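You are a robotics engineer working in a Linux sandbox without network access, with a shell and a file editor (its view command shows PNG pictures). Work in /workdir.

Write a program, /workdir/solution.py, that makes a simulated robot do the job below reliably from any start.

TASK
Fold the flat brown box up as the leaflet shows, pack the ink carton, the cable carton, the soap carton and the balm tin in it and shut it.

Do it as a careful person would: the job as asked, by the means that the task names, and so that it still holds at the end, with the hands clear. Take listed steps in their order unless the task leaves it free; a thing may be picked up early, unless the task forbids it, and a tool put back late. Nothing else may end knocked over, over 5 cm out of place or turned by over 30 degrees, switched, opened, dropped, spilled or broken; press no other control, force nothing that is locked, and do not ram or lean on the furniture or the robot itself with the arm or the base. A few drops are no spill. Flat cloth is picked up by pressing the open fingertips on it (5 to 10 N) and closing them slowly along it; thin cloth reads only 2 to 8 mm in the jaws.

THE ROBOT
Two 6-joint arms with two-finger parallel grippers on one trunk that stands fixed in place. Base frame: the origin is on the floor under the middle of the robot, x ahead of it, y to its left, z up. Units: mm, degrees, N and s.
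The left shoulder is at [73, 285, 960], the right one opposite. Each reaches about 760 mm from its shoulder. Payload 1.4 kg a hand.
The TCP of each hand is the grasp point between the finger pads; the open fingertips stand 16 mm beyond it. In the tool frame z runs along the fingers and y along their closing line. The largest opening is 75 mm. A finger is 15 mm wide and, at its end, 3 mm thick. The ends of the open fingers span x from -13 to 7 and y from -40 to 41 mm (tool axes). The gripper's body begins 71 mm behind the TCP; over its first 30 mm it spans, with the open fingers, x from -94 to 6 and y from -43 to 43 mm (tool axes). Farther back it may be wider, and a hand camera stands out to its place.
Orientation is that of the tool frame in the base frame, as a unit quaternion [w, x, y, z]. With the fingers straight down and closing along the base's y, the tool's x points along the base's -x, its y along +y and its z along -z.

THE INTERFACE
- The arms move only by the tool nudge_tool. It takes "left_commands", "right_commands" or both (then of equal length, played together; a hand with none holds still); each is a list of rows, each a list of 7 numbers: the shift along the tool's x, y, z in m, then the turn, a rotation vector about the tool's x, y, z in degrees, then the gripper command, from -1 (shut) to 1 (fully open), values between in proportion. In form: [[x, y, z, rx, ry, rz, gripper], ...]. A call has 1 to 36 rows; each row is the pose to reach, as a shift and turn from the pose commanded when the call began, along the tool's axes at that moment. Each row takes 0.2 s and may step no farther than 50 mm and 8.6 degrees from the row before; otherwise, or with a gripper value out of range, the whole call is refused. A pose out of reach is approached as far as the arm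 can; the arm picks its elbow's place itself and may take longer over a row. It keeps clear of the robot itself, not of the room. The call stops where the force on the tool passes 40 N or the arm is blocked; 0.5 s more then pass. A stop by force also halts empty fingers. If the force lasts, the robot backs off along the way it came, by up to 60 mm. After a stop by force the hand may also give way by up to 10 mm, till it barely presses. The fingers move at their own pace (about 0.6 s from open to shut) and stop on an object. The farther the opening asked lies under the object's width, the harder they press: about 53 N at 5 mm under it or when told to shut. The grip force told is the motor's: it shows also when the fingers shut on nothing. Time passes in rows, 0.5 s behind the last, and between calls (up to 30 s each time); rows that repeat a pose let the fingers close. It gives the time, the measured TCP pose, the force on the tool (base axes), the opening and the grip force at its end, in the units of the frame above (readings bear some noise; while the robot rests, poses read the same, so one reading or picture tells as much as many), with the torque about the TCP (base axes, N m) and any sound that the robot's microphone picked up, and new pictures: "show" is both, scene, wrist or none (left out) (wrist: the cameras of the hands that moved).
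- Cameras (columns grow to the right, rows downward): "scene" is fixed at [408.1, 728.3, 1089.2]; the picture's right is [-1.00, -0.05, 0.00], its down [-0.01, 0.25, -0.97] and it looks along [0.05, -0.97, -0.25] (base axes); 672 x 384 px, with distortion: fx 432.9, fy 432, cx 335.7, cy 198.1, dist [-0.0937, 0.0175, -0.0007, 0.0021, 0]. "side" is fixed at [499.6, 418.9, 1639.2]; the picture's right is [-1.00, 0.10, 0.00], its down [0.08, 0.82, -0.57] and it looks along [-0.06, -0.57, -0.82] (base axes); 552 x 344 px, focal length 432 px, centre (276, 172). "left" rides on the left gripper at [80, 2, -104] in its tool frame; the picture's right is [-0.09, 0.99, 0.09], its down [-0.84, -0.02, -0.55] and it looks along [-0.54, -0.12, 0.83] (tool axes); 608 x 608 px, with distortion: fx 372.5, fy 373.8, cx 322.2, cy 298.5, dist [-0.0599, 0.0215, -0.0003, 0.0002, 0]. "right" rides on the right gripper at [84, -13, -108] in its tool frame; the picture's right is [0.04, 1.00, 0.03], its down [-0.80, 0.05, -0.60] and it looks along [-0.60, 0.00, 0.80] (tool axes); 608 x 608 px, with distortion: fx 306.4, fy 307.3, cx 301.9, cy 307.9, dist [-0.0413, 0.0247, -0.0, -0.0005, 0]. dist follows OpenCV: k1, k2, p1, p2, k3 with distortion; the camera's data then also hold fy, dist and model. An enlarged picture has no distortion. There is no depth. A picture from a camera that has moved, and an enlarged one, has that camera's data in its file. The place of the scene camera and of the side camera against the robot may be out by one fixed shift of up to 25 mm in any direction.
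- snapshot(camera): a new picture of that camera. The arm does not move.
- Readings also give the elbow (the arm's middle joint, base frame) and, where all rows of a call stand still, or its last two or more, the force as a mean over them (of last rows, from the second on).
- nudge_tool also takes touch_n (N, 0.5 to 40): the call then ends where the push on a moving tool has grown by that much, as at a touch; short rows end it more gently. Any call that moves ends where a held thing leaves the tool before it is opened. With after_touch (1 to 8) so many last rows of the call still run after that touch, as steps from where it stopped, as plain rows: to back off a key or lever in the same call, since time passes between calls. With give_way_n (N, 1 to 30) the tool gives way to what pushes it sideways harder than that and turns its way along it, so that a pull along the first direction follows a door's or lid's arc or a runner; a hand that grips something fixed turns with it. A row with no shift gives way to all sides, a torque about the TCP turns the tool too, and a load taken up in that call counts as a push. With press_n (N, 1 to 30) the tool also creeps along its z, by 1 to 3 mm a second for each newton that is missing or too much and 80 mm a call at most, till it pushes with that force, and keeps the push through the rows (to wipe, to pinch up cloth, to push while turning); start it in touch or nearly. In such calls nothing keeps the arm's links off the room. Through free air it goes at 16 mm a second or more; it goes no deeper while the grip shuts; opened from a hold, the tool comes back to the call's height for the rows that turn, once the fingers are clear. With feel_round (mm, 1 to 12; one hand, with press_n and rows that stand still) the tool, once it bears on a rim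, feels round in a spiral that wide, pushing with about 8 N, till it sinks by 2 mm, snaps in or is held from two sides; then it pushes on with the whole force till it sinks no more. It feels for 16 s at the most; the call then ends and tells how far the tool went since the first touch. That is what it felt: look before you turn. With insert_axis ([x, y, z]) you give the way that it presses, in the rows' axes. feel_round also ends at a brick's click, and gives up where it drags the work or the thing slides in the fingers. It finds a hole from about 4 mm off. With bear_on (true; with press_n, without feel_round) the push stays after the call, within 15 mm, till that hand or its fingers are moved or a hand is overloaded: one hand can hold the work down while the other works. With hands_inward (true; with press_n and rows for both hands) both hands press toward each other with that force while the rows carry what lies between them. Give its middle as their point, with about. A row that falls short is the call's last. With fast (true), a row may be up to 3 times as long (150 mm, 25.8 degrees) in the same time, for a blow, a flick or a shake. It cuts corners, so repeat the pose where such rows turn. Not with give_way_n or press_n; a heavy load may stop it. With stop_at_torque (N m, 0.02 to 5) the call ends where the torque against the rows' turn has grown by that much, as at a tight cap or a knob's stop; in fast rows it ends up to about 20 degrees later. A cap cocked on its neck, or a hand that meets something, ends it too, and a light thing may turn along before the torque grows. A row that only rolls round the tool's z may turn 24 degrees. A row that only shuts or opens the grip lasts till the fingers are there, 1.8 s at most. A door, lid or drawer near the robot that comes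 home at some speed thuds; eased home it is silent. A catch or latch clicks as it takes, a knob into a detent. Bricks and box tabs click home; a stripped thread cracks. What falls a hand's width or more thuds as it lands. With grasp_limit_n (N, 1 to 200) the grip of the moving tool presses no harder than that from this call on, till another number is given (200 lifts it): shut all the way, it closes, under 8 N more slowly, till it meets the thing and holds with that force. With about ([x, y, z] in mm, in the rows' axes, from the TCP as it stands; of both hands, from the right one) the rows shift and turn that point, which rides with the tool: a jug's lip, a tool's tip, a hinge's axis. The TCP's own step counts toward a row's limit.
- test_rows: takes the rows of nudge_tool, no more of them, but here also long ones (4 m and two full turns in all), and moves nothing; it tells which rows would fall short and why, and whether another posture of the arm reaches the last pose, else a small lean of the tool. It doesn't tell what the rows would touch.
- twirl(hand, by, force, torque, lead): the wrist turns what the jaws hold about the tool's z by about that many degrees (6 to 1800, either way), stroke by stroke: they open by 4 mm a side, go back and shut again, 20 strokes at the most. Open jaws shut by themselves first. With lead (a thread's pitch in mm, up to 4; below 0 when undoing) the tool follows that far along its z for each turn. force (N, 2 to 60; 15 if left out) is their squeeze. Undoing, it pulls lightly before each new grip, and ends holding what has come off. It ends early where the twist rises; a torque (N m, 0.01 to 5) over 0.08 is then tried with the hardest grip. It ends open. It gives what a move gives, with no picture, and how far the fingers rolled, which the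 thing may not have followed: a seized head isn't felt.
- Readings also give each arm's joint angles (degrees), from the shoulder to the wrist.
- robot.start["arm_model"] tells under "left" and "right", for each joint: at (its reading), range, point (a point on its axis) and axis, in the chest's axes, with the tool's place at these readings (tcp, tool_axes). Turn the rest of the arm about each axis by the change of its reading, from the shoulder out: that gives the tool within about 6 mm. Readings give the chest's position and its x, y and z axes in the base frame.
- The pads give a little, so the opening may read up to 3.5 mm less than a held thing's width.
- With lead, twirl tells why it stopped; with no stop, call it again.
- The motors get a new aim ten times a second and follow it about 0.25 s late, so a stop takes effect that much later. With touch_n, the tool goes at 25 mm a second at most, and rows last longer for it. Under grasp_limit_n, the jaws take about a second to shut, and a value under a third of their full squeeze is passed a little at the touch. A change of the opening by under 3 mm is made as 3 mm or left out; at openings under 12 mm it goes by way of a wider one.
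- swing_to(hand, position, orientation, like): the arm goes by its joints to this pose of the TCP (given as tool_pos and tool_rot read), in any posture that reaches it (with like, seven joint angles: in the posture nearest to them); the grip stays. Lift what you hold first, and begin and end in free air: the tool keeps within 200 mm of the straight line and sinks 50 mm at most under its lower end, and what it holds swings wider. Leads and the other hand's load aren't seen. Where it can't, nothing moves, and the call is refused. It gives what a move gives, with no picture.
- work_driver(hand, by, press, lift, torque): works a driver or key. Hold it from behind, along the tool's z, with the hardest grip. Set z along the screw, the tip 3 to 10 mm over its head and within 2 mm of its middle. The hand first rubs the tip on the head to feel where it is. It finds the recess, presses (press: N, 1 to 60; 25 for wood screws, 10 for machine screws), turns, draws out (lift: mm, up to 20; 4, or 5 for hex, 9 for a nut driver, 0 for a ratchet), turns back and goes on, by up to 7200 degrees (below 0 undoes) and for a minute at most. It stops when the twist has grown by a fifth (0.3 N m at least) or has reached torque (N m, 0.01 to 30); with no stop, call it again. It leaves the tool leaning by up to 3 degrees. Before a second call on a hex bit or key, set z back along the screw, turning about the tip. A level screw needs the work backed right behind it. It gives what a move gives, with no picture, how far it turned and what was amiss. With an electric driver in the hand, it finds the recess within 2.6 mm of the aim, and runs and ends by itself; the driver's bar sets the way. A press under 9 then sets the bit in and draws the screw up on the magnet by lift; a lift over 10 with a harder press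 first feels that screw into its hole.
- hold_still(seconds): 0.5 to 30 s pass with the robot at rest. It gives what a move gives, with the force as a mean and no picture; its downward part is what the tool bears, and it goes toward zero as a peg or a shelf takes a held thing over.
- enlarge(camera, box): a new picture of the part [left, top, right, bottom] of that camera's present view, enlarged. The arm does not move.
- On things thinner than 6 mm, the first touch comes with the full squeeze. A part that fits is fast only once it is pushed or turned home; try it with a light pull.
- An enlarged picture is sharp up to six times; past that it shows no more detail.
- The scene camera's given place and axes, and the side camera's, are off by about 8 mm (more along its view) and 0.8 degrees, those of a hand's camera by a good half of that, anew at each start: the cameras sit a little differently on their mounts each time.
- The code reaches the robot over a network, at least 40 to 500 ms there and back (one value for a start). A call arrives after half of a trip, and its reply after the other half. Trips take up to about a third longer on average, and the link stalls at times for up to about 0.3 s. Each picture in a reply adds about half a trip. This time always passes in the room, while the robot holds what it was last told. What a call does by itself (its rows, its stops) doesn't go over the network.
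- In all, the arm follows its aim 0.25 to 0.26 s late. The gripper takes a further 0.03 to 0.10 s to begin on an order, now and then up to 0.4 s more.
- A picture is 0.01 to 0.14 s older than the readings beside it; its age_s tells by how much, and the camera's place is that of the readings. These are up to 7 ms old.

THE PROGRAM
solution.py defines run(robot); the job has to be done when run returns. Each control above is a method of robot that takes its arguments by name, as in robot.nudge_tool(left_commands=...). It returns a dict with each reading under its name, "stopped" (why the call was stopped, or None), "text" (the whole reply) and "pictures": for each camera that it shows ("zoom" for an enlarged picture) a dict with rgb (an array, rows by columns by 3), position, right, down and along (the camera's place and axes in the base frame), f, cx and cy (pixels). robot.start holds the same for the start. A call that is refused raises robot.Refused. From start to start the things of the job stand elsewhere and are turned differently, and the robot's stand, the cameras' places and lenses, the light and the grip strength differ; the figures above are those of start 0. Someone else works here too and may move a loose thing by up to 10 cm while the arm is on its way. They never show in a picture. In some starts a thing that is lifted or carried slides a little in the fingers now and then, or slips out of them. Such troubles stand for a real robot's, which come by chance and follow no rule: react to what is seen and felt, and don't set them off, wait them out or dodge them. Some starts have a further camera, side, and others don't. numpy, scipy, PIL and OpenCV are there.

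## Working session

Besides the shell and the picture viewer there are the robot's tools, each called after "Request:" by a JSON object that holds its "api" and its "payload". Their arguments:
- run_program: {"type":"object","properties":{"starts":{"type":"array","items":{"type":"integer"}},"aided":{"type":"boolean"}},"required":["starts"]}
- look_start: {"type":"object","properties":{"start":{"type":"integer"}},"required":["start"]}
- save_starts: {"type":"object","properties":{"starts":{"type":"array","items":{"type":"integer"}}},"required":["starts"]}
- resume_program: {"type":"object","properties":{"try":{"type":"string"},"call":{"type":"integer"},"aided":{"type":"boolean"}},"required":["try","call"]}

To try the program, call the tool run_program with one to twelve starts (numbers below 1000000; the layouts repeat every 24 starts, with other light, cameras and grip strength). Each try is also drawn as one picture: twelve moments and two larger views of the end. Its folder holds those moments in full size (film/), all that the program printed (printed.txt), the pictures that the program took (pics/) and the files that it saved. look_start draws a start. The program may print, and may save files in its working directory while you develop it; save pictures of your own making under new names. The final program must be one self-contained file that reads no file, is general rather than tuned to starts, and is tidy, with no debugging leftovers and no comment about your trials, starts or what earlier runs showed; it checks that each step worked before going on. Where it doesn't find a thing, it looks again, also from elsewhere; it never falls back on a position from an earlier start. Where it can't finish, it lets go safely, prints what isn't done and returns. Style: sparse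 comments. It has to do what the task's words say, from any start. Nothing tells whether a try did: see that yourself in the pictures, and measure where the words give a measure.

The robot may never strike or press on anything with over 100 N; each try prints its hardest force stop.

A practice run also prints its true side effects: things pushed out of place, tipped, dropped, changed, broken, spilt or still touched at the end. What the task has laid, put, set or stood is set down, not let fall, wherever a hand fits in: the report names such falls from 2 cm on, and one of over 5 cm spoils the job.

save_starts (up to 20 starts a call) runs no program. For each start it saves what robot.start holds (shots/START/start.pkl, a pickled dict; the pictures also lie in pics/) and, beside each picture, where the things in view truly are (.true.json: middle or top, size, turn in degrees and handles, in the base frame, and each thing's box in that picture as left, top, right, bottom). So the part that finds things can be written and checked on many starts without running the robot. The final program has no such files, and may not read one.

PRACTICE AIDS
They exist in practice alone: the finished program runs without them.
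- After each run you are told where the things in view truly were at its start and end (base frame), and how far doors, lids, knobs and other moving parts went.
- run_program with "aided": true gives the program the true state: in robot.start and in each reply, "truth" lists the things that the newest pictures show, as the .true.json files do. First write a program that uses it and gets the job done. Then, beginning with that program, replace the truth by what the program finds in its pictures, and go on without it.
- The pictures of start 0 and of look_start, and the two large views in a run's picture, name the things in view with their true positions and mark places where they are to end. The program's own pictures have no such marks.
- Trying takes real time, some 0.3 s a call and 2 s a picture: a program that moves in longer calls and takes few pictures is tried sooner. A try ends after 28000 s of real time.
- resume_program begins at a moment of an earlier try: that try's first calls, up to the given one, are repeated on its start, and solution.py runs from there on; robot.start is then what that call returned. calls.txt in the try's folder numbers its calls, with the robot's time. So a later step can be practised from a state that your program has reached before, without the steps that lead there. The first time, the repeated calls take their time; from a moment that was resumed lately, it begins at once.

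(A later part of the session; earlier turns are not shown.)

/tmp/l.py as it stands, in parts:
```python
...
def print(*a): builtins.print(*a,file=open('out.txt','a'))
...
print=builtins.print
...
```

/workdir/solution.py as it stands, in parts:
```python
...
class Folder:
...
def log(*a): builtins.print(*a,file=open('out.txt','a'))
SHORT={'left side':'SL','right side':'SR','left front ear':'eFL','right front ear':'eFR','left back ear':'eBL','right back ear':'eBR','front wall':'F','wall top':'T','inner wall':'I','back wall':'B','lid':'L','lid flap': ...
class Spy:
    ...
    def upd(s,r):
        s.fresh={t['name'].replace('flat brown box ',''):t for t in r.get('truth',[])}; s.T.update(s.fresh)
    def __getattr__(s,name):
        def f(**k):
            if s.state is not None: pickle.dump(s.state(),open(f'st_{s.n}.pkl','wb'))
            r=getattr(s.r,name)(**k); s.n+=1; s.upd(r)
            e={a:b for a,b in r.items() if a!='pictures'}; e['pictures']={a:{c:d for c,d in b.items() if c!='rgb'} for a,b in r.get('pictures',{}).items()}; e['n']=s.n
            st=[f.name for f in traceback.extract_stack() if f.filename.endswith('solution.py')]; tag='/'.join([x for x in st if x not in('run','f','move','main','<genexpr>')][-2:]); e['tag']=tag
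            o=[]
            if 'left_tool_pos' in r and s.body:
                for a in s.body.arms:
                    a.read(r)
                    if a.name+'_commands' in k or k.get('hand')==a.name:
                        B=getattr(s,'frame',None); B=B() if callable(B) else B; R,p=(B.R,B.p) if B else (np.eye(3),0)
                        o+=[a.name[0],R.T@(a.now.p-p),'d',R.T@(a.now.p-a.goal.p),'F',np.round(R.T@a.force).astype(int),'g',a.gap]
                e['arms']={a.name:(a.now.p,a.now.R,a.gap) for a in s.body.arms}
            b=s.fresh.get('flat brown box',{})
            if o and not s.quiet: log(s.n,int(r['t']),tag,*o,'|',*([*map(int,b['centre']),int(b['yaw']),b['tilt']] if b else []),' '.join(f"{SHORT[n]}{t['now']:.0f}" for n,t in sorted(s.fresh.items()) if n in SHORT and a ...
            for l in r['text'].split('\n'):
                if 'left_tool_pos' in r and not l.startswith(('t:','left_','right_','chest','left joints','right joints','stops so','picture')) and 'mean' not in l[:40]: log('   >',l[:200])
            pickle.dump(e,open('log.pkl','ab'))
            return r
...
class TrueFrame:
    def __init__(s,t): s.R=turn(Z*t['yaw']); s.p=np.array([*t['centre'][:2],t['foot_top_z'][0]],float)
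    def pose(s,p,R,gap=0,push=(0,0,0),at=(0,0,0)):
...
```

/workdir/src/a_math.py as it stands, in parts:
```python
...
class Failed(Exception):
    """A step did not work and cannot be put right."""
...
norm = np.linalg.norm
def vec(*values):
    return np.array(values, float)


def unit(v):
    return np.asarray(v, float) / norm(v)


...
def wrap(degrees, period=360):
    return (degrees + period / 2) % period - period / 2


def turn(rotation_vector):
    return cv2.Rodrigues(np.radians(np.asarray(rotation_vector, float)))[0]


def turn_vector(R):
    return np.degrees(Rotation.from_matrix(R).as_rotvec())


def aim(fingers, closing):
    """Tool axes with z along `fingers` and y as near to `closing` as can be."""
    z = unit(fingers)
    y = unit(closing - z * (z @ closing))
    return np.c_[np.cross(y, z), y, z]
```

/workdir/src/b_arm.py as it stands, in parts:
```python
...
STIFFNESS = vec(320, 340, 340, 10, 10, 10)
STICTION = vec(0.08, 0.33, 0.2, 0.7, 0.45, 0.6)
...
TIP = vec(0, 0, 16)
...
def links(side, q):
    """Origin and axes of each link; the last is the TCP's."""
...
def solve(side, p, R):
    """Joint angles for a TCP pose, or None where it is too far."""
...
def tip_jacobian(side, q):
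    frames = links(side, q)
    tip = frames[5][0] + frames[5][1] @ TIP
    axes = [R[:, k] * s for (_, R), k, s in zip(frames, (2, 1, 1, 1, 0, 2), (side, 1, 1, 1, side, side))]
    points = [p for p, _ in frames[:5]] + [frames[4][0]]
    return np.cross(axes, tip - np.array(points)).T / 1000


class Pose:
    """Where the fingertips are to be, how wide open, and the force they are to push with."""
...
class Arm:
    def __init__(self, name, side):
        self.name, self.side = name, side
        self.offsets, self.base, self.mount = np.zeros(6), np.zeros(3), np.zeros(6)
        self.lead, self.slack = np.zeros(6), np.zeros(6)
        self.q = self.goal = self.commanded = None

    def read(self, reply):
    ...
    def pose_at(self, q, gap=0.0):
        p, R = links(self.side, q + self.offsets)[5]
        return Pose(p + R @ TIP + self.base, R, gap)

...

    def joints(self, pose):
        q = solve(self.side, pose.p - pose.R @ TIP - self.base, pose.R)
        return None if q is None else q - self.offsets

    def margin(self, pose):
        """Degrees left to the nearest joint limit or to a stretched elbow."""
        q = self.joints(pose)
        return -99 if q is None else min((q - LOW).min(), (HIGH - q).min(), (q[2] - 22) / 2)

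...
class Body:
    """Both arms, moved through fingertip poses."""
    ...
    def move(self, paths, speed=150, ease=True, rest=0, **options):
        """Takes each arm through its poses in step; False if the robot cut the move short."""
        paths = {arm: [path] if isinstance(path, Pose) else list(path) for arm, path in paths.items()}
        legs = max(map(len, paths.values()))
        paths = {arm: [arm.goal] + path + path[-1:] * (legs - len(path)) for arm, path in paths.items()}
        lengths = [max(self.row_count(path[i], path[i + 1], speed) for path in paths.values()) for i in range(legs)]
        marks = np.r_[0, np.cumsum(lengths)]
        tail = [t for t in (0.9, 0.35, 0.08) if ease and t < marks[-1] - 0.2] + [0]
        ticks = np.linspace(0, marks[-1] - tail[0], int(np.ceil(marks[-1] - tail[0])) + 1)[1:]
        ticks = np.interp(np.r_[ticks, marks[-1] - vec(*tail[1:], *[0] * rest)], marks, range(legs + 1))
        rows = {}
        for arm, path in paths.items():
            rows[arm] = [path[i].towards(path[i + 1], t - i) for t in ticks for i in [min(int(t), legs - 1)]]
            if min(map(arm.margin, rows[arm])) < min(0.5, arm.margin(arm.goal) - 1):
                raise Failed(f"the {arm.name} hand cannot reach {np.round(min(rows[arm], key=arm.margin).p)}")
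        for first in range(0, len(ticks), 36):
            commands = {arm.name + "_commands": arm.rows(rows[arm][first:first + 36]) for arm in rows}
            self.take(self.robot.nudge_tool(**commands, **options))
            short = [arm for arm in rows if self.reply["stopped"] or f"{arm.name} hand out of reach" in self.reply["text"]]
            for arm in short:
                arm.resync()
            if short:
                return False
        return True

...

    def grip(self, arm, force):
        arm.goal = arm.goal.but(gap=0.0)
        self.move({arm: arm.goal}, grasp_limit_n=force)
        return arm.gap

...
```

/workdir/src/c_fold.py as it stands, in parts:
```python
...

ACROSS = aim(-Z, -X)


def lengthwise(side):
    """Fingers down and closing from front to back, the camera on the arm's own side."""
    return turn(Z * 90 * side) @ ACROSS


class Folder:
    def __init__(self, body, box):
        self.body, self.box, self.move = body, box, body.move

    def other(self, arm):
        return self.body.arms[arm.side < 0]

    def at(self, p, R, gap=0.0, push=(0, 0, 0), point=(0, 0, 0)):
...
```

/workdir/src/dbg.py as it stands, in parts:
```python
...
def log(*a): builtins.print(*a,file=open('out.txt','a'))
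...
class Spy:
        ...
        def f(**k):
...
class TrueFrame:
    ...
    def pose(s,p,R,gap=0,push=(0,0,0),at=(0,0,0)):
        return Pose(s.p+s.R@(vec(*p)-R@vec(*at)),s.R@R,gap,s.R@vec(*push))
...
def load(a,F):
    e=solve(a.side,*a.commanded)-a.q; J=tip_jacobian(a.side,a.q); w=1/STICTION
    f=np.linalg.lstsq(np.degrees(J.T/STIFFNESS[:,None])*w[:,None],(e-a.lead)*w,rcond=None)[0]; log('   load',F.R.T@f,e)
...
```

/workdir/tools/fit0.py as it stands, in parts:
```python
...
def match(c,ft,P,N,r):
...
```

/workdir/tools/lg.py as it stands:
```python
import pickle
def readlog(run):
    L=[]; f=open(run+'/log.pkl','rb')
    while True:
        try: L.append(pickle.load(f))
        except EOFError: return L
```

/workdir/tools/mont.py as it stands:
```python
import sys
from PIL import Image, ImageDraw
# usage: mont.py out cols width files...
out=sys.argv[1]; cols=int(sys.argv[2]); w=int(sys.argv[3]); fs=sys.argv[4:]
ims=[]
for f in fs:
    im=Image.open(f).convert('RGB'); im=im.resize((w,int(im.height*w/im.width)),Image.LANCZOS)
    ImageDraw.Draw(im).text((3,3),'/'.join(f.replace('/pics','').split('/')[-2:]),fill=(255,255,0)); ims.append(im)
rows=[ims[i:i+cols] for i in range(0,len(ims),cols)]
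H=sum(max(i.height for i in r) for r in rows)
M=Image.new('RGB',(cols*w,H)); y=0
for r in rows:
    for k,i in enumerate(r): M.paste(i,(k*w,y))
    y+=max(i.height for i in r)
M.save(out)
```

```bash
cd /workdir && python tools/mont.py /tmp/m.png 4 480 runs/017_start19/pics/068_{left,scene}.png runs/016_start19/pics/061_left.png runs/015_start19/pics/011_right.png shots/{3,8,11,14}/pics/000_right.png; python - <<'E'
import pickle,numpy as np
np.set_printoptions(precision=0,suppress=True,linewidth=200)
exec(open('src/a_math.py').read())
for i in range(20):
    s=pickle.load(open(f'shots/{i}/start.pkl','rb')); o=[]
    for n in('left','right'):
        c=s['pictures'][n]; w,x,y,z=s[n+'_tool_rot']; R=Rotation.from_quat([x,y,z,w]).as_matrix()
        o+=[np.array(s[n+'_tool_pos']),R.T@(np.array(c['position'])-s[n+'_tool_pos']),100*R.T@c['along'],int(c['f']),c['rgb'].shape[0]]
    if i%2==0: print(i,*o)
print({k:v for k,v in c.items() if k!='rgb'})
E
```

```text
0 [274.  19. 958.] [  80.    1. -104.] [-54. -12.  83.] 372 608 [ 256. -588.  958.] [  83.  -12. -108.] [-60.   0.  80.] 306 608
2 [326.  76. 956.] [  84.    5. -102.] [-57.  -2.  82.] 362 608 [ 293. -161. 1009.] [  80.  -12. -102.] [-65.   5.  75.] 351 608
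4 [270.  52. 949.] [  82.    6. -104.] [-68.  -3.  74.] 314 608 [ 279. -183. 1012.] [  87.   -1. -105.] [-63.  10.  77.] 358 608
6 [356. 227. 943.] [  78.   11. -102.] [-62.  -1.  79.] 355 608 [272. -38. 943.] [  82.   -4. -108.] [-65.   3.  76.] 309 608
8 [267.  64. 995.] [  78.    9. -104.] [-61.  -8.  79.] 352 608 [ 339. -202.  953.] [  80.   -8. -106.] [-54.   6.  84.] 407 608
10 [323. 229. 951.] [  87.    2. -103.] [-57.  -9.  82.] 391 608 [270. -46. 952.] [  75.   -6. -101.] [-56.   9.  83.] 377 608
12 [293. 407. 956.] [  81.    7. -106.] [-60.  -2.  80.] 391 608 [ 363. -303.  959.] [  81.   -6. -103.] [-58.   3.  81.] 309 608
14 [366. 305. 946.] [  83.    8. -102.] [-63. -12.  77.] 344 608 [ 381. -437.  946.] [  85.   -2. -104.] [-66.  -1.  75.] 385 608
16 [282. 428. 990.] [  77.   12. -103.] [-55. -10.  83.] 358 608 [ 322. -229. 1010.] [  85.   -6. -105.] [-62.  11.  77.] 344 608
18 [ 305.  135. 1004.] [  85.    6. -106.] [-62. -10.  78.] 388 608 [ 308. -128. 1004.] [  87.   -4. -108.] [-55.   9.  83.] 319 608
{'position': array([ 180.,  -59., 1060.]), 'right': array([-0.,  1., -0.]), 'down': array([1., 0., 1.]), 'along': array([ 1.,  0., -1.]), 'f': 356.5, 'cx': 309.3, 'cy': 294.0, 'fy': 356.2, 'dist': array([-0.,  0.,  0.,  0.,  0.]), 'model': 'radial', 'age_s': 0.047}
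```

View /tmp/m.png

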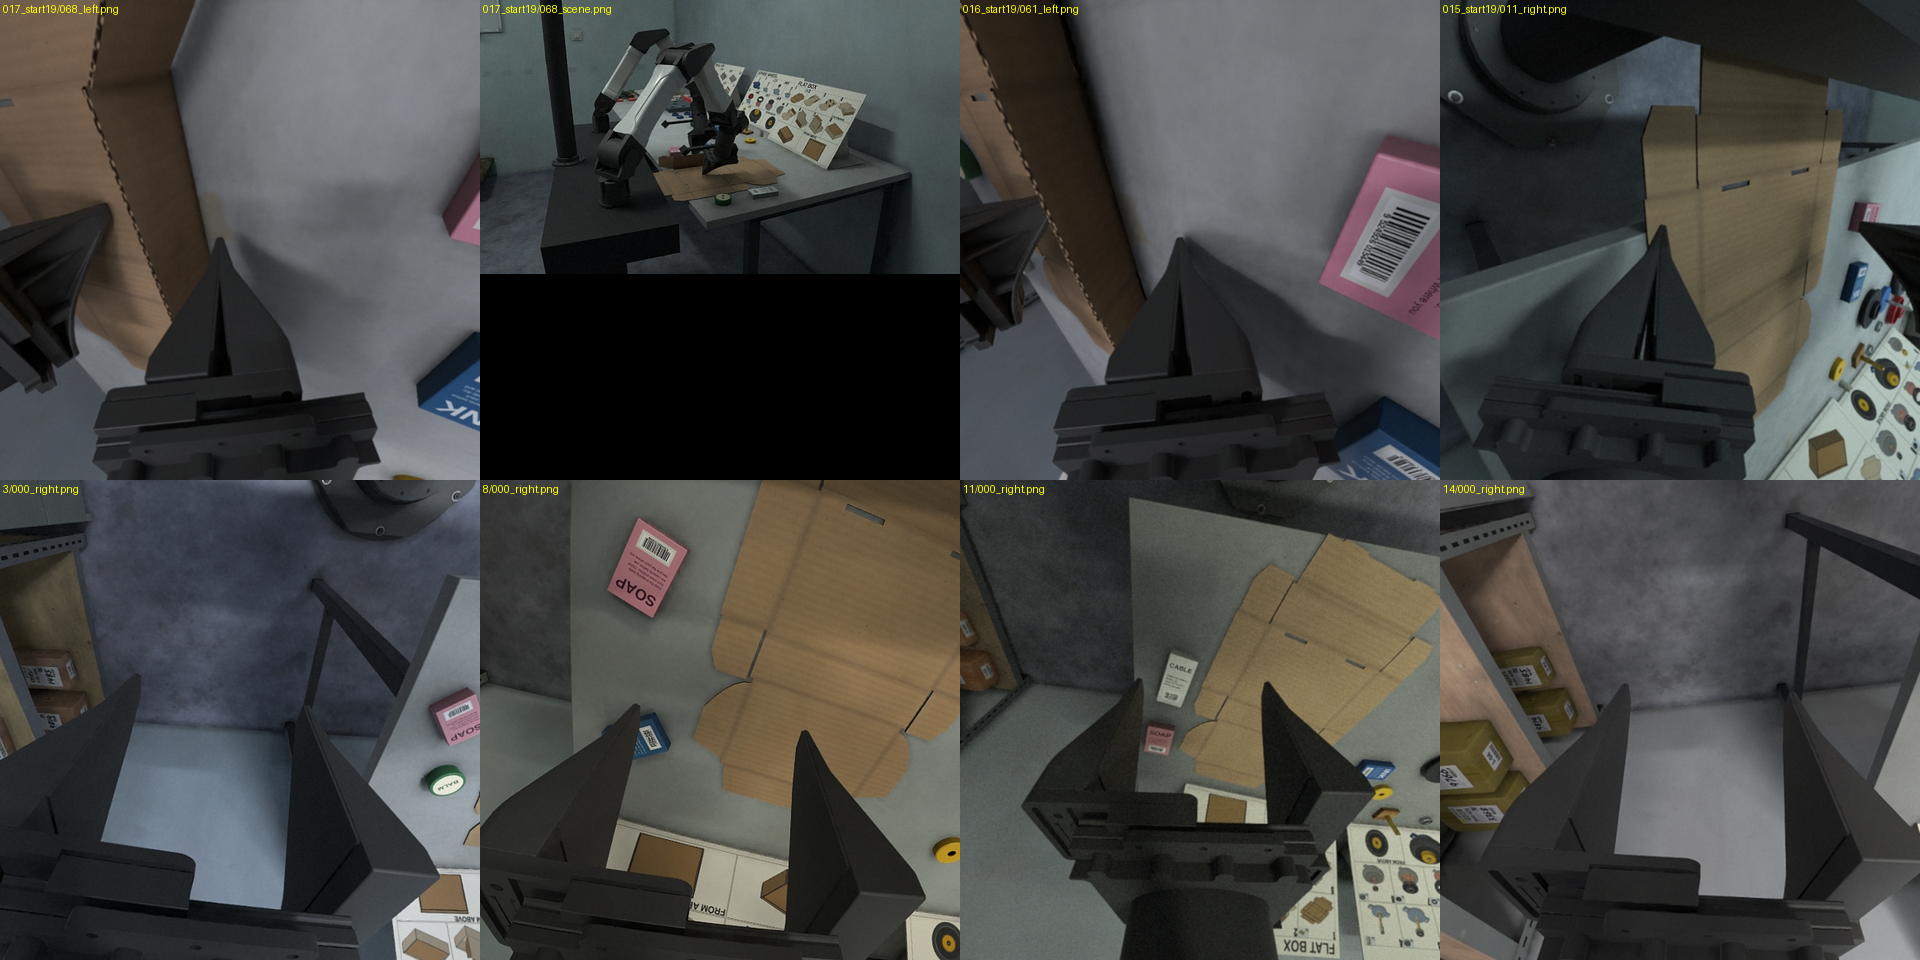

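```bash
cd /workdir && cat > /tmp/g.py <<'E'
exec(open('src/a_math.py').read()); exec(open('src/b_arm.py').read())
np.set_printoptions(precision=2,suppress=True,linewidth=200)
rng=np.random.default_rng(0); a=Arm('right',1); D=aim(-Z,Y)
def P(x,y,z,az,pi,le): return Pose((x,-y,z),turn(Z*az)@turn(-Y*pi)@turn(X*le)@D)
cam=vec(82,0,-120); al=vec(-.6,0,.8)
def meas(q,x,T):
    a.offsets,a.base=x[:6],x[6:9]; p=a.pose_at(q); a.offsets,a.base=np.zeros(6),np.zeros(3); p0=a.pose_at(q)
    R=p.R@turn(x[12:15])@p0.R.T; c=p.p+p.R@(cam+x[9:12]); c0=p0.p+p0.R@cam
    return np.r_[(c+R@(T-c0)-T-x[15:18]-np.radians(x[18])*np.cross(Z,T-(400,0,740)))/.6,(turn_vector(R)-Z*x[18])/.15]
def jac(f): return np.array([(f(e*.01)-f(e*0))/.01 for e in np.eye(19)]).T
def tip(q,x):
    a.offsets,a.base=x[:6],x[6:9]; p=a.pose_at(q).p; a.offsets,a.base=np.zeros(6),np.zeros(3); return p-x[15:18]-np.radians(x[18])*np.cross(Z,p-(400,0,740))
work=[P(375,145,745,0,0,10),P(375,145,745,0,0,40),P(300,0,760,90,0,0),P(375,0,750,0,0,15),P(480,120,760,0,20,10)]
W=np.vstack([jac(lambda x,q=a.joints(w):tip(q,x)) for w in work])
def info(v):
    p=P(*v); c=p.p+p.R@cam; d=p.R@unit(vec(-.4,0,.9)); T=c+d*(740-c[2])/d[2]; q=a.joints(p)
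    J=jac(lambda x:meas(q,x,T)); return J.T@J
C=[]
while len(C)<500:
    v=(rng.integers(26,52)*10,rng.integers(7,26)*10,rng.integers(84,97)*10,rng.integers(-4,15)*10,rng.integers(-7,5)*5,rng.integers(-8,9)*5); p=P(*v)
    if a.margin(p)<7: continue
    c=p.p+p.R@cam; d=p.R@unit(vec(-.4,0,.9)); T=c+d*(740-c[2])/d[2]
    pts=p.p+np.array([(100,0,-135),(-95,45,-90),(-95,-45,-90),(0,45,-90),(0,-45,-90)])@p.R.T; w=p.p+p.R@(-44,0,-180)
    if pts[:,1].max()>-60 or w[1]>-135 or (c[0]<200 and c[2]<1000) or not(350<T[0]<520 and -110<T[1]<40) or d[2]>-.7: continue
    C.append((v,info(v)))
H=np.diag(1/np.r_[1,1,1,3,3,3,[12]*3,[4]*3,[.5]*3,100,100,10,10]**2); sel=[(280,170,950,35,0,0)]
sc=lambda H:np.sqrt(np.diag(W@np.linalg.inv(H)@W.T).reshape(-1,3).mean(0))
H=H+info(sel[0])
for k in range(7):
    v,I=min(C,key=lambda c:norm(sc(H+c[1]))); H=H+I; print(tuple(map(int,v)),sc(H),a.joints(P(*v)))
for v in [(300,300,950,0,-10,0),(410,280,930,0,0,0),(280,170,950,35,0,0),(300,330,930,-30,-10,0)]: print(v,a.margin(P(*v)))
E
python /tmp/g.py
```

```text
(330, 190, 860, -40, -30, 40) [2.13 1.77 3.51] [-10.05  18.47 130.    32.47  41.57  40.67]
(420, 160, 850, 120, 20, 10) [0.76 0.88 1.07] [  19.21   40.84   75.33   78.     72.64 -104.73]
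(280, 160, 910, 130, -35, -40) [0.54 0.67 0.78] [ 70.11 -22.71 159.94  14.63 134.63 -84.73]
(430, 100, 870, -30, 0, 15) [0.52 0.56 0.71] [19.63 29.81 90.17 48.48 80.35 50.61]
(390, 110, 880, 140, 0, -40) [0.45 0.53 0.63] [  30.18   -3.49  142.56    2.65   77.41 -105.43]
(420, 160, 850, 120, 20, 10) [0.42 0.5  0.57] [  19.21   40.84   75.33   78.     72.64 -104.73]
(280, 160, 910, 130, -35, -40) [0.39 0.48 0.52] [ 70.11 -22.71 159.94  14.63 134.63 -84.73]
(300, 300, 950, 0, -10, 0) 7.011447092817477
(410, 280, 930, 0, 0, 0) 13.491901377405284
(280, 170, 950, 35, 0, 0) 15.452602129911355
(300, 330, 930, -30, -10, 0) 12.057248614352275
```

```bash
cd /workdir && cat > src/c_see.py <<'E'
# ---------------------------------------------------------------- the box
# Its frame: origin under the middle of the base, x along the front wall to the right, y towards the lid.

def mirrored(*half):
    return [*half, *[(-x, y) for x, y in half[::-1]]]


def make_panels():
    """Name: parent, a point on the crease, the way in which the panel leaves it, outline."""
    panels = {
        "base": (None, (0, 0), Y, mirrored((96.5, -66.5), (96.5, 66.7))),
        "front": ("base", (0, -66.5), -Y, mirrored((97.3, -116.5), (97.3, -72), (96, -66.5))),
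        "top": ("front", (0, -116.5), -Y, mirrored((93.2, -123.3), (93.5, -116.5))),
        "inner": ("top", (0, -123.3), -Y, mirrored((36.5, -170.9), (39, -174), (68.5, -174), (71, -170.9),
                                                   (90.7, -170.9), (93.2, -123.3))),
        "back": ("base", (0, 66.7), Y, mirrored((96.4, 66.7), (96.4, 116.8))),
        "lid": ("back", (0, 116.8), Y, mirrored((93, 116.8), (93, 240))),
        "flap": ("lid", (0, 240), Y, mirrored((88, 240), (76.2, 281.5))),
    }
    for s in (-1, 1):
        def outline(points, end=1):
            return [(s * x, end * y) for x, y in points][::s * end]

        panels["side", s] = ("base", (96.5 * s, 0), s * X,
                             outline([(96.5, -63.3), (146.5, -63.3), (146.5, 63.3), (96.5, 63.3)]))
        panels["wing", s] = ("lid", (92 * s, 0), s * X, outline(
            [(92, 123.3), (104, 128), (117, 140), (128, 157), (134.5, 170), (134.5, 218), (92, 234.6)]))
        for end in (-1, 1):
            panels["ear", s, end] = (("side", s), (0, 63.3 * end), end * Y, outline(
                [(99.6, 63.3), (144.5, 63.3), (144.5, 102.4), (134.5, 122.4), (99.6, 122.4)], end))
    return panels


def dotted(outline, step=3):
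    """Points along an outline, and the outward direction at each."""
    points, outward = [], []
    for p, q in zip(outline, outline[1:] + outline[:1]):
        p, q = vec(*p, 0), vec(*q, 0)
        count = int(norm(q - p) / step) + 1
        points += [p + (q - p) * (k + 0.5) / count for k in range(count)]
        outward += [np.cross(unit(q - p), Z)] * count
    return np.array(points), np.array(outward)


CARD = 3.0
PANELS = make_panels()
NAMES = list(PANELS)
SLOTS = [[(x, -57), (x + 36.5, -57), (x + 36.5, -61.7), (x, -61.7)] for x in (35, -71.5)]
LOOPS = [dotted(outline) for outline in [PANELS["base"][3], *SLOTS, *[PANELS[name][3] for name in NAMES[1:]]]]
EDGE, OUTWARD = (np.vstack(part) for part in zip(*LOOPS))
LOOP = np.repeat(range(len(LOOPS)), [len(points) for points, _ in LOOPS])
OWNER = np.maximum(LOOP - len(SLOTS), 0)


class Box:
    """State: x, y, z, two tilts, yaw, and the angle of each crease."""

    def __init__(self, state):
        self.state = np.r_[state, np.zeros(5 + len(NAMES) - len(state))]

    def __getitem__(self, name):
        return self.state[5 + NAMES.index(name)]

    def __setitem__(self, name, angle):
        self.state[5 + NAMES.index(name)] = angle

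    @property
    def p(self):
        return self.state[:3]

    @property
    def R(self):
        return turn((*self.state[3:5], 0)) @ turn(Z * self.state[5])

    def frames(self):
        frames = {"base": (self.R, self.p)}
        for name, angle in zip(NAMES[1:], self.state[6:]):
            parent, crease, way, _ = PANELS[name]
            (R, p), crease = frames[parent], vec(*crease, CARD / 2)
            folded = R @ turn((way[1] * angle, -way[0] * angle, 0))
            frames[name] = folded, p + (R - folded) @ crease
        return frames

    def place(self, points, owners):
        R, p = map(np.array, zip(*self.frames().values()))
        return np.einsum("nij,nj->ni", R[owners], points) + p[owners]


# ---------------------------------------------------------------- cameras

def block(xs, ys, zs):
    return np.array(list(itertools.product(xs, ys, zs)), float)


def hand_parts(pose):
    """Fingers, body, motor and camera as convex sets of points."""
    g = pose.gap / 2
    finger = np.vstack([block((-6, 6), (g, g + 2.5), [0]), block((-50, 6), (g, g + 16), [-47]),
                        block((-95, 6), (g, g + 24), (-68, -78))])
    wide = max(42, g + 24)
    parts = [finger, finger * (1, -1, 1), block((-95, 6), (-wide, wide), (-78, -102)),
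             block((-76, -12), (-32, 32), (-102, -215)), block((-12, 102), (-22, 22), (-115, -150))]
    return [pose.p + part @ pose.R.T for part in parts]


def arm_parts(arm):
    frames = links(arm.side, arm.q + arm.offsets)
    joints = [p + arm.base for p, _ in frames[1:5]] + [frames[4][0] + arm.base - 55 * frames[3][1][:, 0]]
    cube = block(*[(-36, 36)] * 3)
    return hand_parts(arm.now) + [np.vstack([a + cube, b + cube]) for a, b in zip(joints, joints[1:])]


class View:
    """A picture from a hand's camera."""

    def __init__(self, picture, arm, other):
        self.arm, self.q, self.raw = arm, arm.q + arm.slack, picture["rgb"]
        self.focal = vec(picture["f"], picture.get("fy", picture["f"]))
        self.centre, self.dist = vec(picture["cx"], picture["cy"]), picture.get("dist", np.zeros(5))
        p, R = arm.reading
        self.seat = R.T @ (picture["position"] - p) - TIP, R.T @ np.c_[picture["right"], picture["down"], picture["along"]]
        self.locate()
        self.hidden = np.zeros(self.raw.shape[:2], np.uint8)
        for part in hand_parts(arm.now)[:4] + arm_parts(other):
            if self.faces(part).any():
                hull = cv2.convexHull(self.project(part).astype(np.int32))
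                margin = 5 * self.focal[0] / norm(part - self.p, axis=1).mean() + 3
                cv2.fillConvexPoly(self.hidden, hull, 1)
                cv2.polylines(self.hidden, [hull], True, 1, int(2 * margin))

    def locate(self):
        hand = self.arm.pose_at(self.q)
        self.p = hand.p + hand.R @ (self.seat[0] + self.arm.mount[:3])
        self.R = hand.R @ turn(self.arm.mount[3:]) @ self.seat[1]

    def faces(self, points):
        rays = points - self.p
        return rays @ self.R[:, 2] > 0.5 * norm(rays, axis=-1)

    def project(self, points):
        local = (points - self.p) @ self.R
        xy = local[..., :2] / np.maximum(local[..., 2:], 0.3 * norm(local, axis=-1, keepdims=True))
        r2 = np.minimum((xy ** 2).sum(-1, keepdims=True), 3)
        k1, k2, p1, p2, _ = self.dist
        skew = vec(p2, p1)
        return self.centre + self.focal * (xy * (1 + k1 * r2 + k2 * r2 ** 2 + 2 * (xy @ skew)[..., None]) + r2 * skew)

    def sees(self, points):
        return self.faces(points) & (sample(1 - self.hidden, self.project(points)) > 0)

    def colours(self):
        """The picture, balanced so that the table is grey."""
        return cv2.GaussianBlur(self.raw.astype(np.float32), (0, 0), 0.8) * self.arm.gains.astype(np.float32)


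def sample(image, pixels):
    found = cv2.remap(image, pixels.astype(np.float32).reshape(len(pixels), -1, 2), None, cv2.INTER_LINEAR)
    return found.reshape(pixels.shape[:-1] + image.shape[2:])


def grid(xs, ys, z, step):
    x, y = np.meshgrid(np.arange(*xs, step), np.arange(*ys, step))
    return np.stack([x, y, np.full(x.shape, z)], -1).astype(float)


def is_card(colours):
    r, g, b = np.moveaxis(np.log(colours + 3), -1, 0)
    return (r - b > 0.33) & (r - b < 1.2) & (g - b > 0.33 * (r - b)) & (g - b < 0.8 * (r - b))


def balance(arm, views, z):
    table = grid((300, 680), (-240, 420), z, 4)
    pixels = np.vstack([sample(cv2.blur(view.raw, (3, 3)), view.project(table))[view.sees(table)] for view in views]) + 1.0
    warmth = np.log(pixels[:, 0] / pixels[:, 2])
    pixels = pixels[warmth < np.percentile(warmth, 15) + 0.25]
    arm.gains = 128 / np.median(pixels[pixels.sum(1) > np.median(pixels.sum(1))], axis=0)


def find_edges(view, feature, points, outward, along, radius, least=2.0):
    """Looks across projected edges for the place where `feature` ends; gives pixels, normals and which were found."""
    pixels = view.project(points)
    normals = (view.project(points + along) - pixels) @ [[0, -1], [1, 0]]
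    normals /= norm(normals, axis=1, keepdims=True) + 1e-9
    normals *= np.sign(((view.project(points + outward) - pixels) * normals).sum(1, keepdims=True))
    steps = np.arange(-radius - 4, radius + 4.5)
    lines = pixels[:, None] + steps[:, None] * normals[:, None]
    values = sample(feature, lines)
    fall = -gaussian_filter1d(values, 1.0, axis=1, order=1)
    usable = gaussian_filter1d(sample(1.0 - view.hidden, lines), 1.5, axis=1, mode="constant") > 0.98
    usable &= np.roll(values, -2, 1) < 0.6 * np.roll(values, 3, 1)
    best = (fall * usable * np.exp(-0.35 * (steps / radius) ** 2)).argmax(1).clip(1, len(steps) - 2)
    before, peak, after = (fall[range(len(best)), best + k] for k in (-1, 0, 1))
    shift = steps[best] + np.clip((before - after) / (2 * (before - 2 * peak + after) - 1e-6), -1, 1)
    return pixels + shift[:, None] * normals, normals, (peak > least) & usable[range(len(best)), best]


def silhouette(view, box):
    """Edge points on the faces turned to the camera, and the numbers of those that stand against the background."""
    points, outward, up = (box.place(EDGE + shift, OWNER) for shift in (0, OUTWARD, Z))
    local = EDGE + np.outer(((view.p - points) * (up - points)).sum(1) > 0, CARD * Z)
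    outward, points = outward - points, box.place(local, OWNER)
    pixels, covered = view.project(points), np.zeros_like(view.hidden)
    for k in range(len(LOOPS)):
        cv2.fillPoly(covered, [(pixels[LOOP == k] * 8).astype(np.int32)], int(not 0 < k <= len(SLOTS)), shift=3)
    away = view.project(points + outward) - pixels
    beyond = pixels + 2.5 * away / (norm(away, axis=1, keepdims=True) + 1e-9)
    return local, np.flatnonzero(view.sees(points) & (sample(covered, beyond) == 0)), covered


def descend(errors, state, prior, spread, scale):
    """Robust Gauss-Newton steps on the entries that have a spread; gives the state and its information."""
    free = np.flatnonzero(spread)
    state = state.copy()
    for _ in range(2):
        now = errors(state)
        slopes = np.array([errors(state + 0.05 * step) - now for step in np.eye(len(state))[free]]).T / 0.05
        change = np.zeros(len(free))
        for _ in range(6):
            weights = 1 / (scale ** 2 + (now + slopes @ change) ** 2) / 4
            information = slopes.T * weights @ slopes + np.diag(spread[free] ** -2.0)
            change = -np.linalg.solve(information, slopes.T @ (weights * now) + (state - prior)[free] / spread[free] ** 2)
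        state[free] += change
    return state, information


def fit_box(views, box, spread, radii=(20, 10, 5, 3)):
    """The box near `box` whose outline matches the pictures, with how much of each panel's outline was found."""
    features = [view.colours() @ np.float32([1, 0, -1]) for view in views]
    fitted = Box(box.state)
    for radius in radii:
        matches, shown = [], np.zeros(len(NAMES))
        for view, feature in zip(views, features):
            local, chosen, _ = silhouette(view, fitted)
            if len(chosen):
                local, owners, out = local[chosen], OWNER[chosen], OUTWARD[chosen]
                points, outward, along = (fitted.place(local + shift, owners) for shift in (0, out, np.cross(Z, out)))
                pixels, normals, found = find_edges(view, feature, points, outward - points, along - points, radius)
                matches.append((view, local[found], owners[found], pixels[found], normals[found]))
                shown += np.bincount(owners, minlength=len(NAMES))

        def errors(state):
            return np.concatenate([[]] + [((view.project(Box(state).place(local, owners)) - pixels) * normals).sum(1)
                                          for view, local, owners, pixels, normals in matches])

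        fitted.state, fitted.information = descend(errors, fitted.state, box.state, spread.state, max(radius / 5, 0.7))
    owners = np.concatenate([[]] + [match[2] for match in matches]).astype(int)
    fitted.shown = shown
    fitted.found = np.bincount(owners[abs(errors(fitted.state)) < 1 + len(views) / 2], minlength=len(NAMES))
    fitted.support = fitted.found.sum() / (shown.sum() + 10)
    return fitted


def guess_blank(views, z):
    """The two likeliest poses of the flat blank, facing opposite ways."""
    step, half = 4, 80
    table = grid((-200, 1000), (-720, 720), z, step)
    votes = sum((2.0 * is_card(sample(view.colours(), view.project(table))) - 1) * view.sees(table) for view in views)
    votes = (votes / (sum(view.sees(table) for view in views) + 0.5)).astype(np.float32)
    guesses = []
    for yaw in range(-180, 180, 3):
        shape = np.zeros((2 * half + 1, 2 * half + 1), np.float32)
        for *_, outline in PANELS.values():
            cv2.fillPoly(shape, [np.round(outline @ turn(Z * yaw)[:2, :2].T / step + half).astype(np.int32)], 1)
        _, score, _, (column, row) = cv2.minMaxLoc(cv2.matchTemplate(votes, shape, cv2.TM_CCORR))
        guesses.append((score, *table[row + half, column + half], 0, 0, yaw))
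    best = max(guesses)
    return [Box(guess[1:]) for guess in (best, max(g for g in guesses if abs(wrap(g[-1] - best[-1])) > 90))]


def sight_blank(views, box, radii):
    """Where each picture by itself puts the flat blank, for those that show it well."""
    fits = [(view, fit_box([view], box, Box((25, 25, 15, 3, 3, 5)), radii)) for view in views]
    return [(view, fit) for view, fit in fits if fit.support > 0.55 and fit.found.sum() > 60]


def calibrate(arms, rounds):
    """Finds the joint, base and camera offsets with which all sightings of each round agree; gives the last box."""
    spread = np.tile(vec(0.7, 0.7, 0.7, 3, 3, 3, 10, 10, 5, 4, 4, 4, 0.4, 0.4, 0.4), 2)
    wobble = np.diag(vec(0.6, 0.6, 0.6, 0.15, 0.15, 0.15) ** 2)
    start = np.concatenate([np.r_[arm.offsets, arm.base, arm.mount] for arm in arms] + [[rounds[0][0].z]] +
                           [sightings[0].flat for sightings in rounds])

    def errors(x):
        for arm, values in zip(arms, x[:30].reshape(2, 15)):
            arm.offsets, arm.base, arm.mount = values[:6], values[6:9], values[9:]
        out = [x[:30] / spread]
        for sightings, (px, py, yaw) in zip(rounds, x[31:].reshape(-1, 3)):
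            for seen in sightings:
                view = seen.view
                view.locate()
                twist = np.degrees(cv2.Rodrigues(view.R @ seen.R @ turn(-Z * yaw))[0].ravel())
                out.append(seen.weight @ np.r_[view.p + view.R @ seen.p - (px, py, x[30]), twist])
        return np.concatenate(out)

    for seen in itertools.chain(*rounds):
        seen.weight = np.linalg.inv(np.linalg.cholesky(seen.covariance + wobble))
    x = least_squares(errors, start, loss="soft_l1", max_nfev=15).x
    x = least_squares(errors, x, loss="cauchy", f_scale=2.5, max_nfev=15).x
    errors(x)
    return Box((x[-3], x[-2], x[30], 0, 0, x[-1]))


class Sighting:
    """The blank's pose in the axes of the camera that saw it."""

    def __init__(self, view, fit):
        self.view, self.p, self.R = view, view.R.T @ (fit.p - view.p), view.R.T @ fit.R
        self.z, self.flat, self.covariance = fit.p[2], fit.state[[0, 1, 5]], np.linalg.inv(fit.information)


E
mv src/c_fold.py src/d_fold.py
python - <<'E'
s=open('/workdir/src/b_arm.py').read()
s=s.replace("        self.q = self.goal","        self.gains = np.ones(3)\n        self.q = self.goal")
s=s.replace("    def grip(self","""    def travel(self, goals, **options):
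        \"\"\"Goes to each goal by turning the joints evenly.\"\"\"
        paths = {}
        for arm, goal in goals.items():
            if arm.margin(goal) < 0.5:
                raise Failed(f"the {arm.name} hand cannot reach {np.round(goal.p)}")
            steps = np.linspace([*arm.joints(arm.goal), arm.goal.gap], [*arm.joints(goal), goal.gap], 9)[1:]
            paths[arm] = [arm.pose_at(step[:6], step[6]) for step in steps]
        return self.move(paths, 200, **options)

    def other(self, arm):
        return self.arms[arm.side < 0]

    def look(self, *arms):
        return [View(self.robot.snapshot(camera=arm.name)["pictures"][arm.name], arm, self.other(arm)) for arm in arms]

    def grip(self""")
open('/workdir/src/b_arm.py','w').write(s)
s=open('/workdir/src/d_fold.py').read()
s=s.replace('''    def __init__(self, body, box):
        self.body, self.box, self.move = body, box, body.move

    def other(self, arm):
        return self.body.arms[arm.side < 0]
''','''    def __init__(self, body):
        self.body, self.move, self.other = body, body.move, body.other
        self.box, self.rounds = None, []

    def look_from(self, lookouts):
        views = []
        for x, y, z, heading, pitch, lean in lookouts:
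            self.body.travel({arm: Pose((x, -y * arm.side, z), turn(Z * heading * arm.side) @ turn(-Y * pitch) @
                                        turn(X * lean * arm.side) @ aim(-Z, Y)) for arm in self.body.arms}, rest=1)
            views += self.body.look(*self.body.arms)
        return views

    def survey(self):
        """Finds the blank and calibrates both arms on it."""
        views = self.look_from(LOOKOUTS)
        for arm in self.body.arms:
            balance(arm, [view for view in views if view.arm is arm], TABLE_GUESS)
        fits = max((sight_blank(views, guess, (45, 28, 14, 7, 3)) for guess in guess_blank(views, TABLE_GUESS)),
                   key=lambda fits: sum(fit.found.sum() for _, fit in fits))
        for radii in ((25, 12, 6, 3), (8, 4, 3), None):
            if len(fits) < 3:
                raise Failed("the flat box was not found")
            self.rounds = [[Sighting(*fit) for fit in fits]]
            self.box = calibrate(self.body.arms, self.rounds)
            for view in views:
                view.locate()
            fits = radii and sight_blank(views, self.box, radii)
        return views
''').replace('''ACROSS = aim(-Z, -X)
''','''ACROSS = aim(-Z, -X)
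TABLE_GUESS = 740
# Fingertip x, distance from the middle, z, then heading, pitch and lean of the hand.
LOOKOUTS = [(300, 300, 950, 0, -10, 0), (410, 280, 930, 0, 0, 0), (430, 110, 870, -30, 0, 15),
            (330, 190, 870, -40, -30, 40), (280, 170, 950, 35, 0, 0), (290, 160, 910, 130, -35, -40),
            (420, 160, 860, 120, 20, 10), (340, 150, 880, 30, -10, 10)]
''')
open('/workdir/src/d_fold.py','w').write(s)
E
python - <<'E'
import sys; sys.path.insert(0,'/workdir/tools')
from lg import *
L=readlog('/workdir/runs/012_start19'); print({k:(v if k not in('truth','pictures') else '..') for k,v in L[10].items()})
E
df -h /workdir | tail -1; du -sh /workdir
```

```text
{'stopped': None, 'text': 'taken', 'taken': '', 'truth': '..', 'pictures': '..', 'n': 11, 'tag': ''}
/dev/vda        252G  1.7G   80G   3% /
336M	/workdir
```

```bash
cd /workdir && cp src/dbg.py src/dbg0.py && cat > src/dbg.py <<'E'
# ---------------------------------------------------------------- DEBUG
import builtins, pickle, sys, traceback, time, base64, zlib
np.set_printoptions(precision=1,suppress=True,linewidth=220)
def log(*a): builtins.print(*a,file=open('out.txt','a'))
def print(*a): log('## PRINT',*a); builtins.print(*a)
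SHORT={'left side':'SL','right side':'SR','left front ear':'eFL','right front ear':'eFR','left back ear':'eBL','right back ear':'eBR','front wall':'F','wall top':'T','inner wall':'I','back wall':'B','lid':'L','lid flap':'fl','left lid wing':'wL','right lid wing':'wR'}
MINE={('side',-1):'SL',('side',1):'SR',('ear',-1,-1):'eFL',('ear',1,-1):'eFR',('ear',-1,1):'eBL',('ear',1,1):'eBR','front':'F','top':'T','inner':'I','back':'B','lid':'L','flap':'fl',('wing',-1):'wL',('wing',1):'wR'}
def ii(v): return ','.join(str(int(round(x))) for x in v)
def freeze(o,top=False):
    if isinstance(o,Arm) and not top: return ('@arm',o.side)
    if type(o).__name__=='View': return ('@obj','View',{k:freeze(v) for k,v in vars(o).items() if k not in('raw','hidden')})
    if hasattr(o,'__dict__') and type(o).__name__ in globals(): return ('@obj',type(o).__name__,{k:freeze(v) for k,v in vars(o).items()})
    if isinstance(o,list): return [freeze(x) for x in o]
    if isinstance(o,dict): return {k:freeze(v) for k,v in o.items()}
    return o
def thaw(o,b):
    if isinstance(o,tuple) and o and isinstance(o[0],str) and o[0]=='@arm': return b.arms[o[1]>0]
    if isinstance(o,tuple) and o and isinstance(o[0],str) and o[0]=='@obj':
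        x=object.__new__(globals()[o[1]]); vars(x).update(thaw(o[2],b)); return x
    if isinstance(o,list): return [thaw(x,b) for x in o]
    if isinstance(o,dict): return {k:thaw(v,b) for k,v in o.items()}
    return o
class Spy:
    def __init__(s,r,n=0): s.r=r; s.start=r.start; s.Refused=r.Refused; s.n=n; s.T={}; s.job=None; s.upd(r.start); s.t=0; s.keep(r.start,'start')
    def upd(s,r):
        s.fresh={t['name'].replace('flat brown box ',''):t for t in r.get('truth',[])}; s.T.update(s.fresh)
    def keep(s,r,tag):
        e={a:b for a,b in r.items() if a!='pictures'}; e['pictures']={a:{c:d for c,d in b.items() if c!='rgb'} for a,b in r.get('pictures',{}).items()}; e['n']=s.n; e['tag']=tag
        if s.job and e['pictures']: e['state']=s.state()
        pickle.dump(e,open('log.pkl','ab'))
    def state(s):
        j=s.job; return dict(n=s.n,arms=[freeze(a,True)[2] for a in j.body.arms],job={k:freeze(v) for k,v in vars(j).items() if k not in('body','move','other')})
    def truth(s,all=False):
        b=s.T.get('flat brown box')
        return (ii([*b['centre'],b['yaw'],b['tilt']]) if b else '')+' '+' '.join(f"{v}{s.T[n]['now']:.0f}"+'?'*(n not in s.fresh) for n,v in SHORT.items() if n in (s.T if all else s.fresh) and abs(s.T[n]['now'])>1.5)
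    def mark(s,name):
        pickle.dump(s.state(),open(f'st_{s.n}.pkl','wb')); log('##',s.n,f'{s.t:.0f}s',name,'|',s.truth(True))
    def __getattr__(s,name):
        def f(**k):
            r=getattr(s.r,name)(**k); s.n+=1; s.upd(r); s.t=r.get('t',s.t)
            st=[f.name for f in traceback.extract_stack() if f.filename.endswith('solution.py')]; tag='/'.join([x for x in st if x not in('run','f','move','main','<genexpr>','<lambda>','w','go','debug','<listcomp>')][-2:])
            o=[]
            if 'left_tool_pos' in r and s.job:
                for a in s.job.body.arms:
                    a.read(r)
                    if a.name+'_commands' in k or k.get('hand')==a.name:
                        B=s.job.box; R,p=(B.R,B.p) if B else (np.eye(3),0)
                        o+=[a.name[0].upper(),ii(R.T@(a.now.p-p)),'d',ii(R.T@(a.now.p-a.goal.p)),'f',ii(R.T@a.load),'g%.0f'%a.gap]
            if o: log(s.n,tag,*o,'|',s.truth())
            for l in r['text'].split('\n'):
                if 'left_tool_pos' in r and not l.startswith(('t:','left_','right_','chest','left joints','right joints','stops so','picture')) and 'mean' not in l[:40]: log('## >',s.n,tag,l.replace('out of reach, approached as far as the arm can','OOR')[:130])
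            s.keep(r,tag)
            return r
        return f
STATE=None; SPY=None
def debug(robot,go,marked=()):
    global SPY
    st=STATE and pickle.loads(zlib.decompress(base64.b64decode(STATE)))
    SPY=Spy(robot,st['n'] if st else 0)
    if 'left_tool_pos' not in SPY.start: SPY.start=SPY.hold_still(seconds=0.5)
    b=Body(SPY); j=SPY.job=Folder(b)
    if st:
        for a,d in zip(b.arms,st['arms']): vars(a).update(thaw(d,b))
        vars(j).update(thaw(st['job'],b))
    def wrapped(name):
        fn=getattr(j,name)
        def w(*a,**k):
            r=fn(*a,**k); SPY.mark(name+'('+','.join(str(getattr(x,'name',x))[:12] for x in a if isinstance(x,(int,float,str)) or hasattr(x,'name'))+')'+(f'={r}' if isinstance(r,(bool,np.bool_)) else '')); return r
        setattr(j,name,w)
    for name in marked: wrapped(name)
    try: go(j,b,*b.arms)
    except Exception: log('## EXC',*traceback.format_exc().strip().split('\n')[-9:][::1]); builtins.print('exception')
    SPY.mark('end')
def boxerr(j):
    t=SPY.T.get('flat brown box')
    if t: log('## box',ii(j.box.state[[0,1,2,5]]),'err',np.r_[j.box.p-[*t['centre'][:2],t['foot_top_z'][0]],wrap(j.box.state[5]-t['yaw'])],' '.join(f'{v}{j.box[n]:.0f}' for n,v in MINE.items() if abs(j.box[n])>1.5))
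E
python - <<'E'
s=open('/workdir/src/b_arm.py').read()
s=s.replace("    def joints(self","""    @property
    def load(self):
        \"\"\"The force that the fingertips exert, from how far the joints trail their command.\"\"\"
        lag = solve(self.side, *self.commanded) - self.q - self.lead
        give = np.degrees(tip_jacobian(self.side, self.q) / STIFFNESS)
        return np.linalg.lstsq((give / (STICTION + 0.1)).T, lag / (STICTION + 0.1), rcond=None)[0]

    def joints(self""")
open('/workdir/src/b_arm.py','w').write(s)
E
cat > tools/b.sh <<'E'
#!/bin/bash
# tools/b.sh [run call] < tail   : builds solution.py (debug); with run+call embeds that saved state
cd /workdir; cat > /tmp/tail.py; cat src/[a-e]_*.py src/dbg.py /tmp/tail.py > solution.py
[ -n "$1" ] && python -c "
import base64,zlib;print('STATE=',base64.b64encode(zlib.compress(open('runs/$1/st_$2.pkl','rb').read())))" >> solution.py
python -m py_compile solution.py
E
cat > tools/rp.py <<'E'
"""offline: G=prog(); views(run) gives (entry,job,View) for each picture, with the program's state at that time"""
import sys,os,glob,pickle,cv2,numpy as np,json
sys.path.insert(0,'/workdir/tools'); from lg import readlog
exec(''.join(open(f).read() for f in sorted(glob.glob('/workdir/src/[a-e]_*.py'))+['/workdir/src/dbg.py'])); print=log=builtins.print
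def rundir(n): return sorted(glob.glob(f'/workdir/runs/{n}'))[0]
def entries(run):
    run=rundir(run); L=readlog(run)
    for cam in('left','right','scene','side'):
        es=[e for e in L if cam in e['pictures']]; fs=sorted(glob.glob(f'{run}/pics/*_{cam}.png'),key=lambda f:int(os.path.basename(f).split('_')[0]))
        for e,f in zip(es[::-1],fs[::-1]): e['pictures'][cam]['file']=f
    return L
def rgb(e):
    e=dict(e); e['pictures']={k:{**p,'rgb':cv2.imread(p['file'])[:,:,::-1].copy()} for k,p in e['pictures'].items() if 'file' in p}; return e
class Replay:
    Refused=Exception
    def __init__(s,run,n=0): s.L=[e for e in entries(run) if e['n']>=n]; s.start=[e for e in entries(run) if e['n']<=max(n,s.L[0]['n']) and 'left_tool_pos' in e][-1]; s.i=0
    def __getattr__(s,name):
        def f(**k): s.i+=1; return rgb(s.L[s.i])
        return f
def truth(e): return {t['name'].replace('flat brown box ',''):t for t in e.get('truth',[])}
def views(run,pick=lambda e:True):
    L=entries(run); R=Replay.__new__(Replay); R.start=[e for e in L if 'left_tool_pos' in e][0]
    for e in L:
        if 'state' in e and pick(e):
            b=Body(R); j=Folder(b)
            for a,d in zip(b.arms,e['state']['arms']): vars(a).update(thaw(d,b))
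            vars(j).update(thaw(e['state']['job'],b))
            for a in b.arms:
                if a.name in e['pictures']: yield e,j,View(rgb(e)['pictures'][a.name],a,b.other(a))
def draw(v,box=None,text=''):
    im=np.clip(v.colours(),0,255).astype('u1')[:,:,::-1].copy(); cv2.drawContours(im,cv2.findContours(v.hidden,1,2)[0],-1,(255,0,0),1)
    if box:
        loc,ch,_=silhouette(v,box); P=box.place(loc,OWNER); u=v.project(P)
        for k in np.flatnonzero(v.faces(P)): cv2.circle(im,tuple(np.round(u[k]).astype(int).tolist()),1 if k in ch else 0,(0,255,0) if k in ch else (0,255,255),-1)
    cv2.putText(im,text,(4,20),0,.7,(0,255,255),2); return im
def mont(ims,cols=4,w=480,out='/tmp/m.png'):
    ims=[cv2.resize(i,(w,w*i.shape[0]//i.shape[1]),interpolation=cv2.INTER_AREA) for i in ims]; ims+=[ims[0]*0]*(-len(ims)%cols)
    cv2.imwrite(out,np.vstack([np.hstack(ims[i:i+cols]) for i in range(0,len(ims),cols)]))
E
cat > tools/o.sh <<'E'
#!/bin/bash
# o.sh [pattern] [tail] [run prefix]: lines of out.txt of the latest call's runs
cd /workdir; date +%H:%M; p=${3:-$(ls runs|sort -V|tail -1|cut -d_ -f1)_*}
for d in $(ls -d runs/$p|sort -V); do echo "=== $d"; grep -E "${1:-.}" $d/out.txt | tail -n ${2:-100} | cut -c1-${W:-400}; done
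E
tools/b.sh <<'E'
def go(j,b,l,r):
    t=time.process_time(); j.survey(); log('## cpu',time.process_time()-t,len(j.rounds[0])); boxerr(j)
    for a in b.arms: log('##',a.offsets,a.base,a.mount)
def run(robot): debug(robot,go,['survey'])
E
```

```text
(no output)
```

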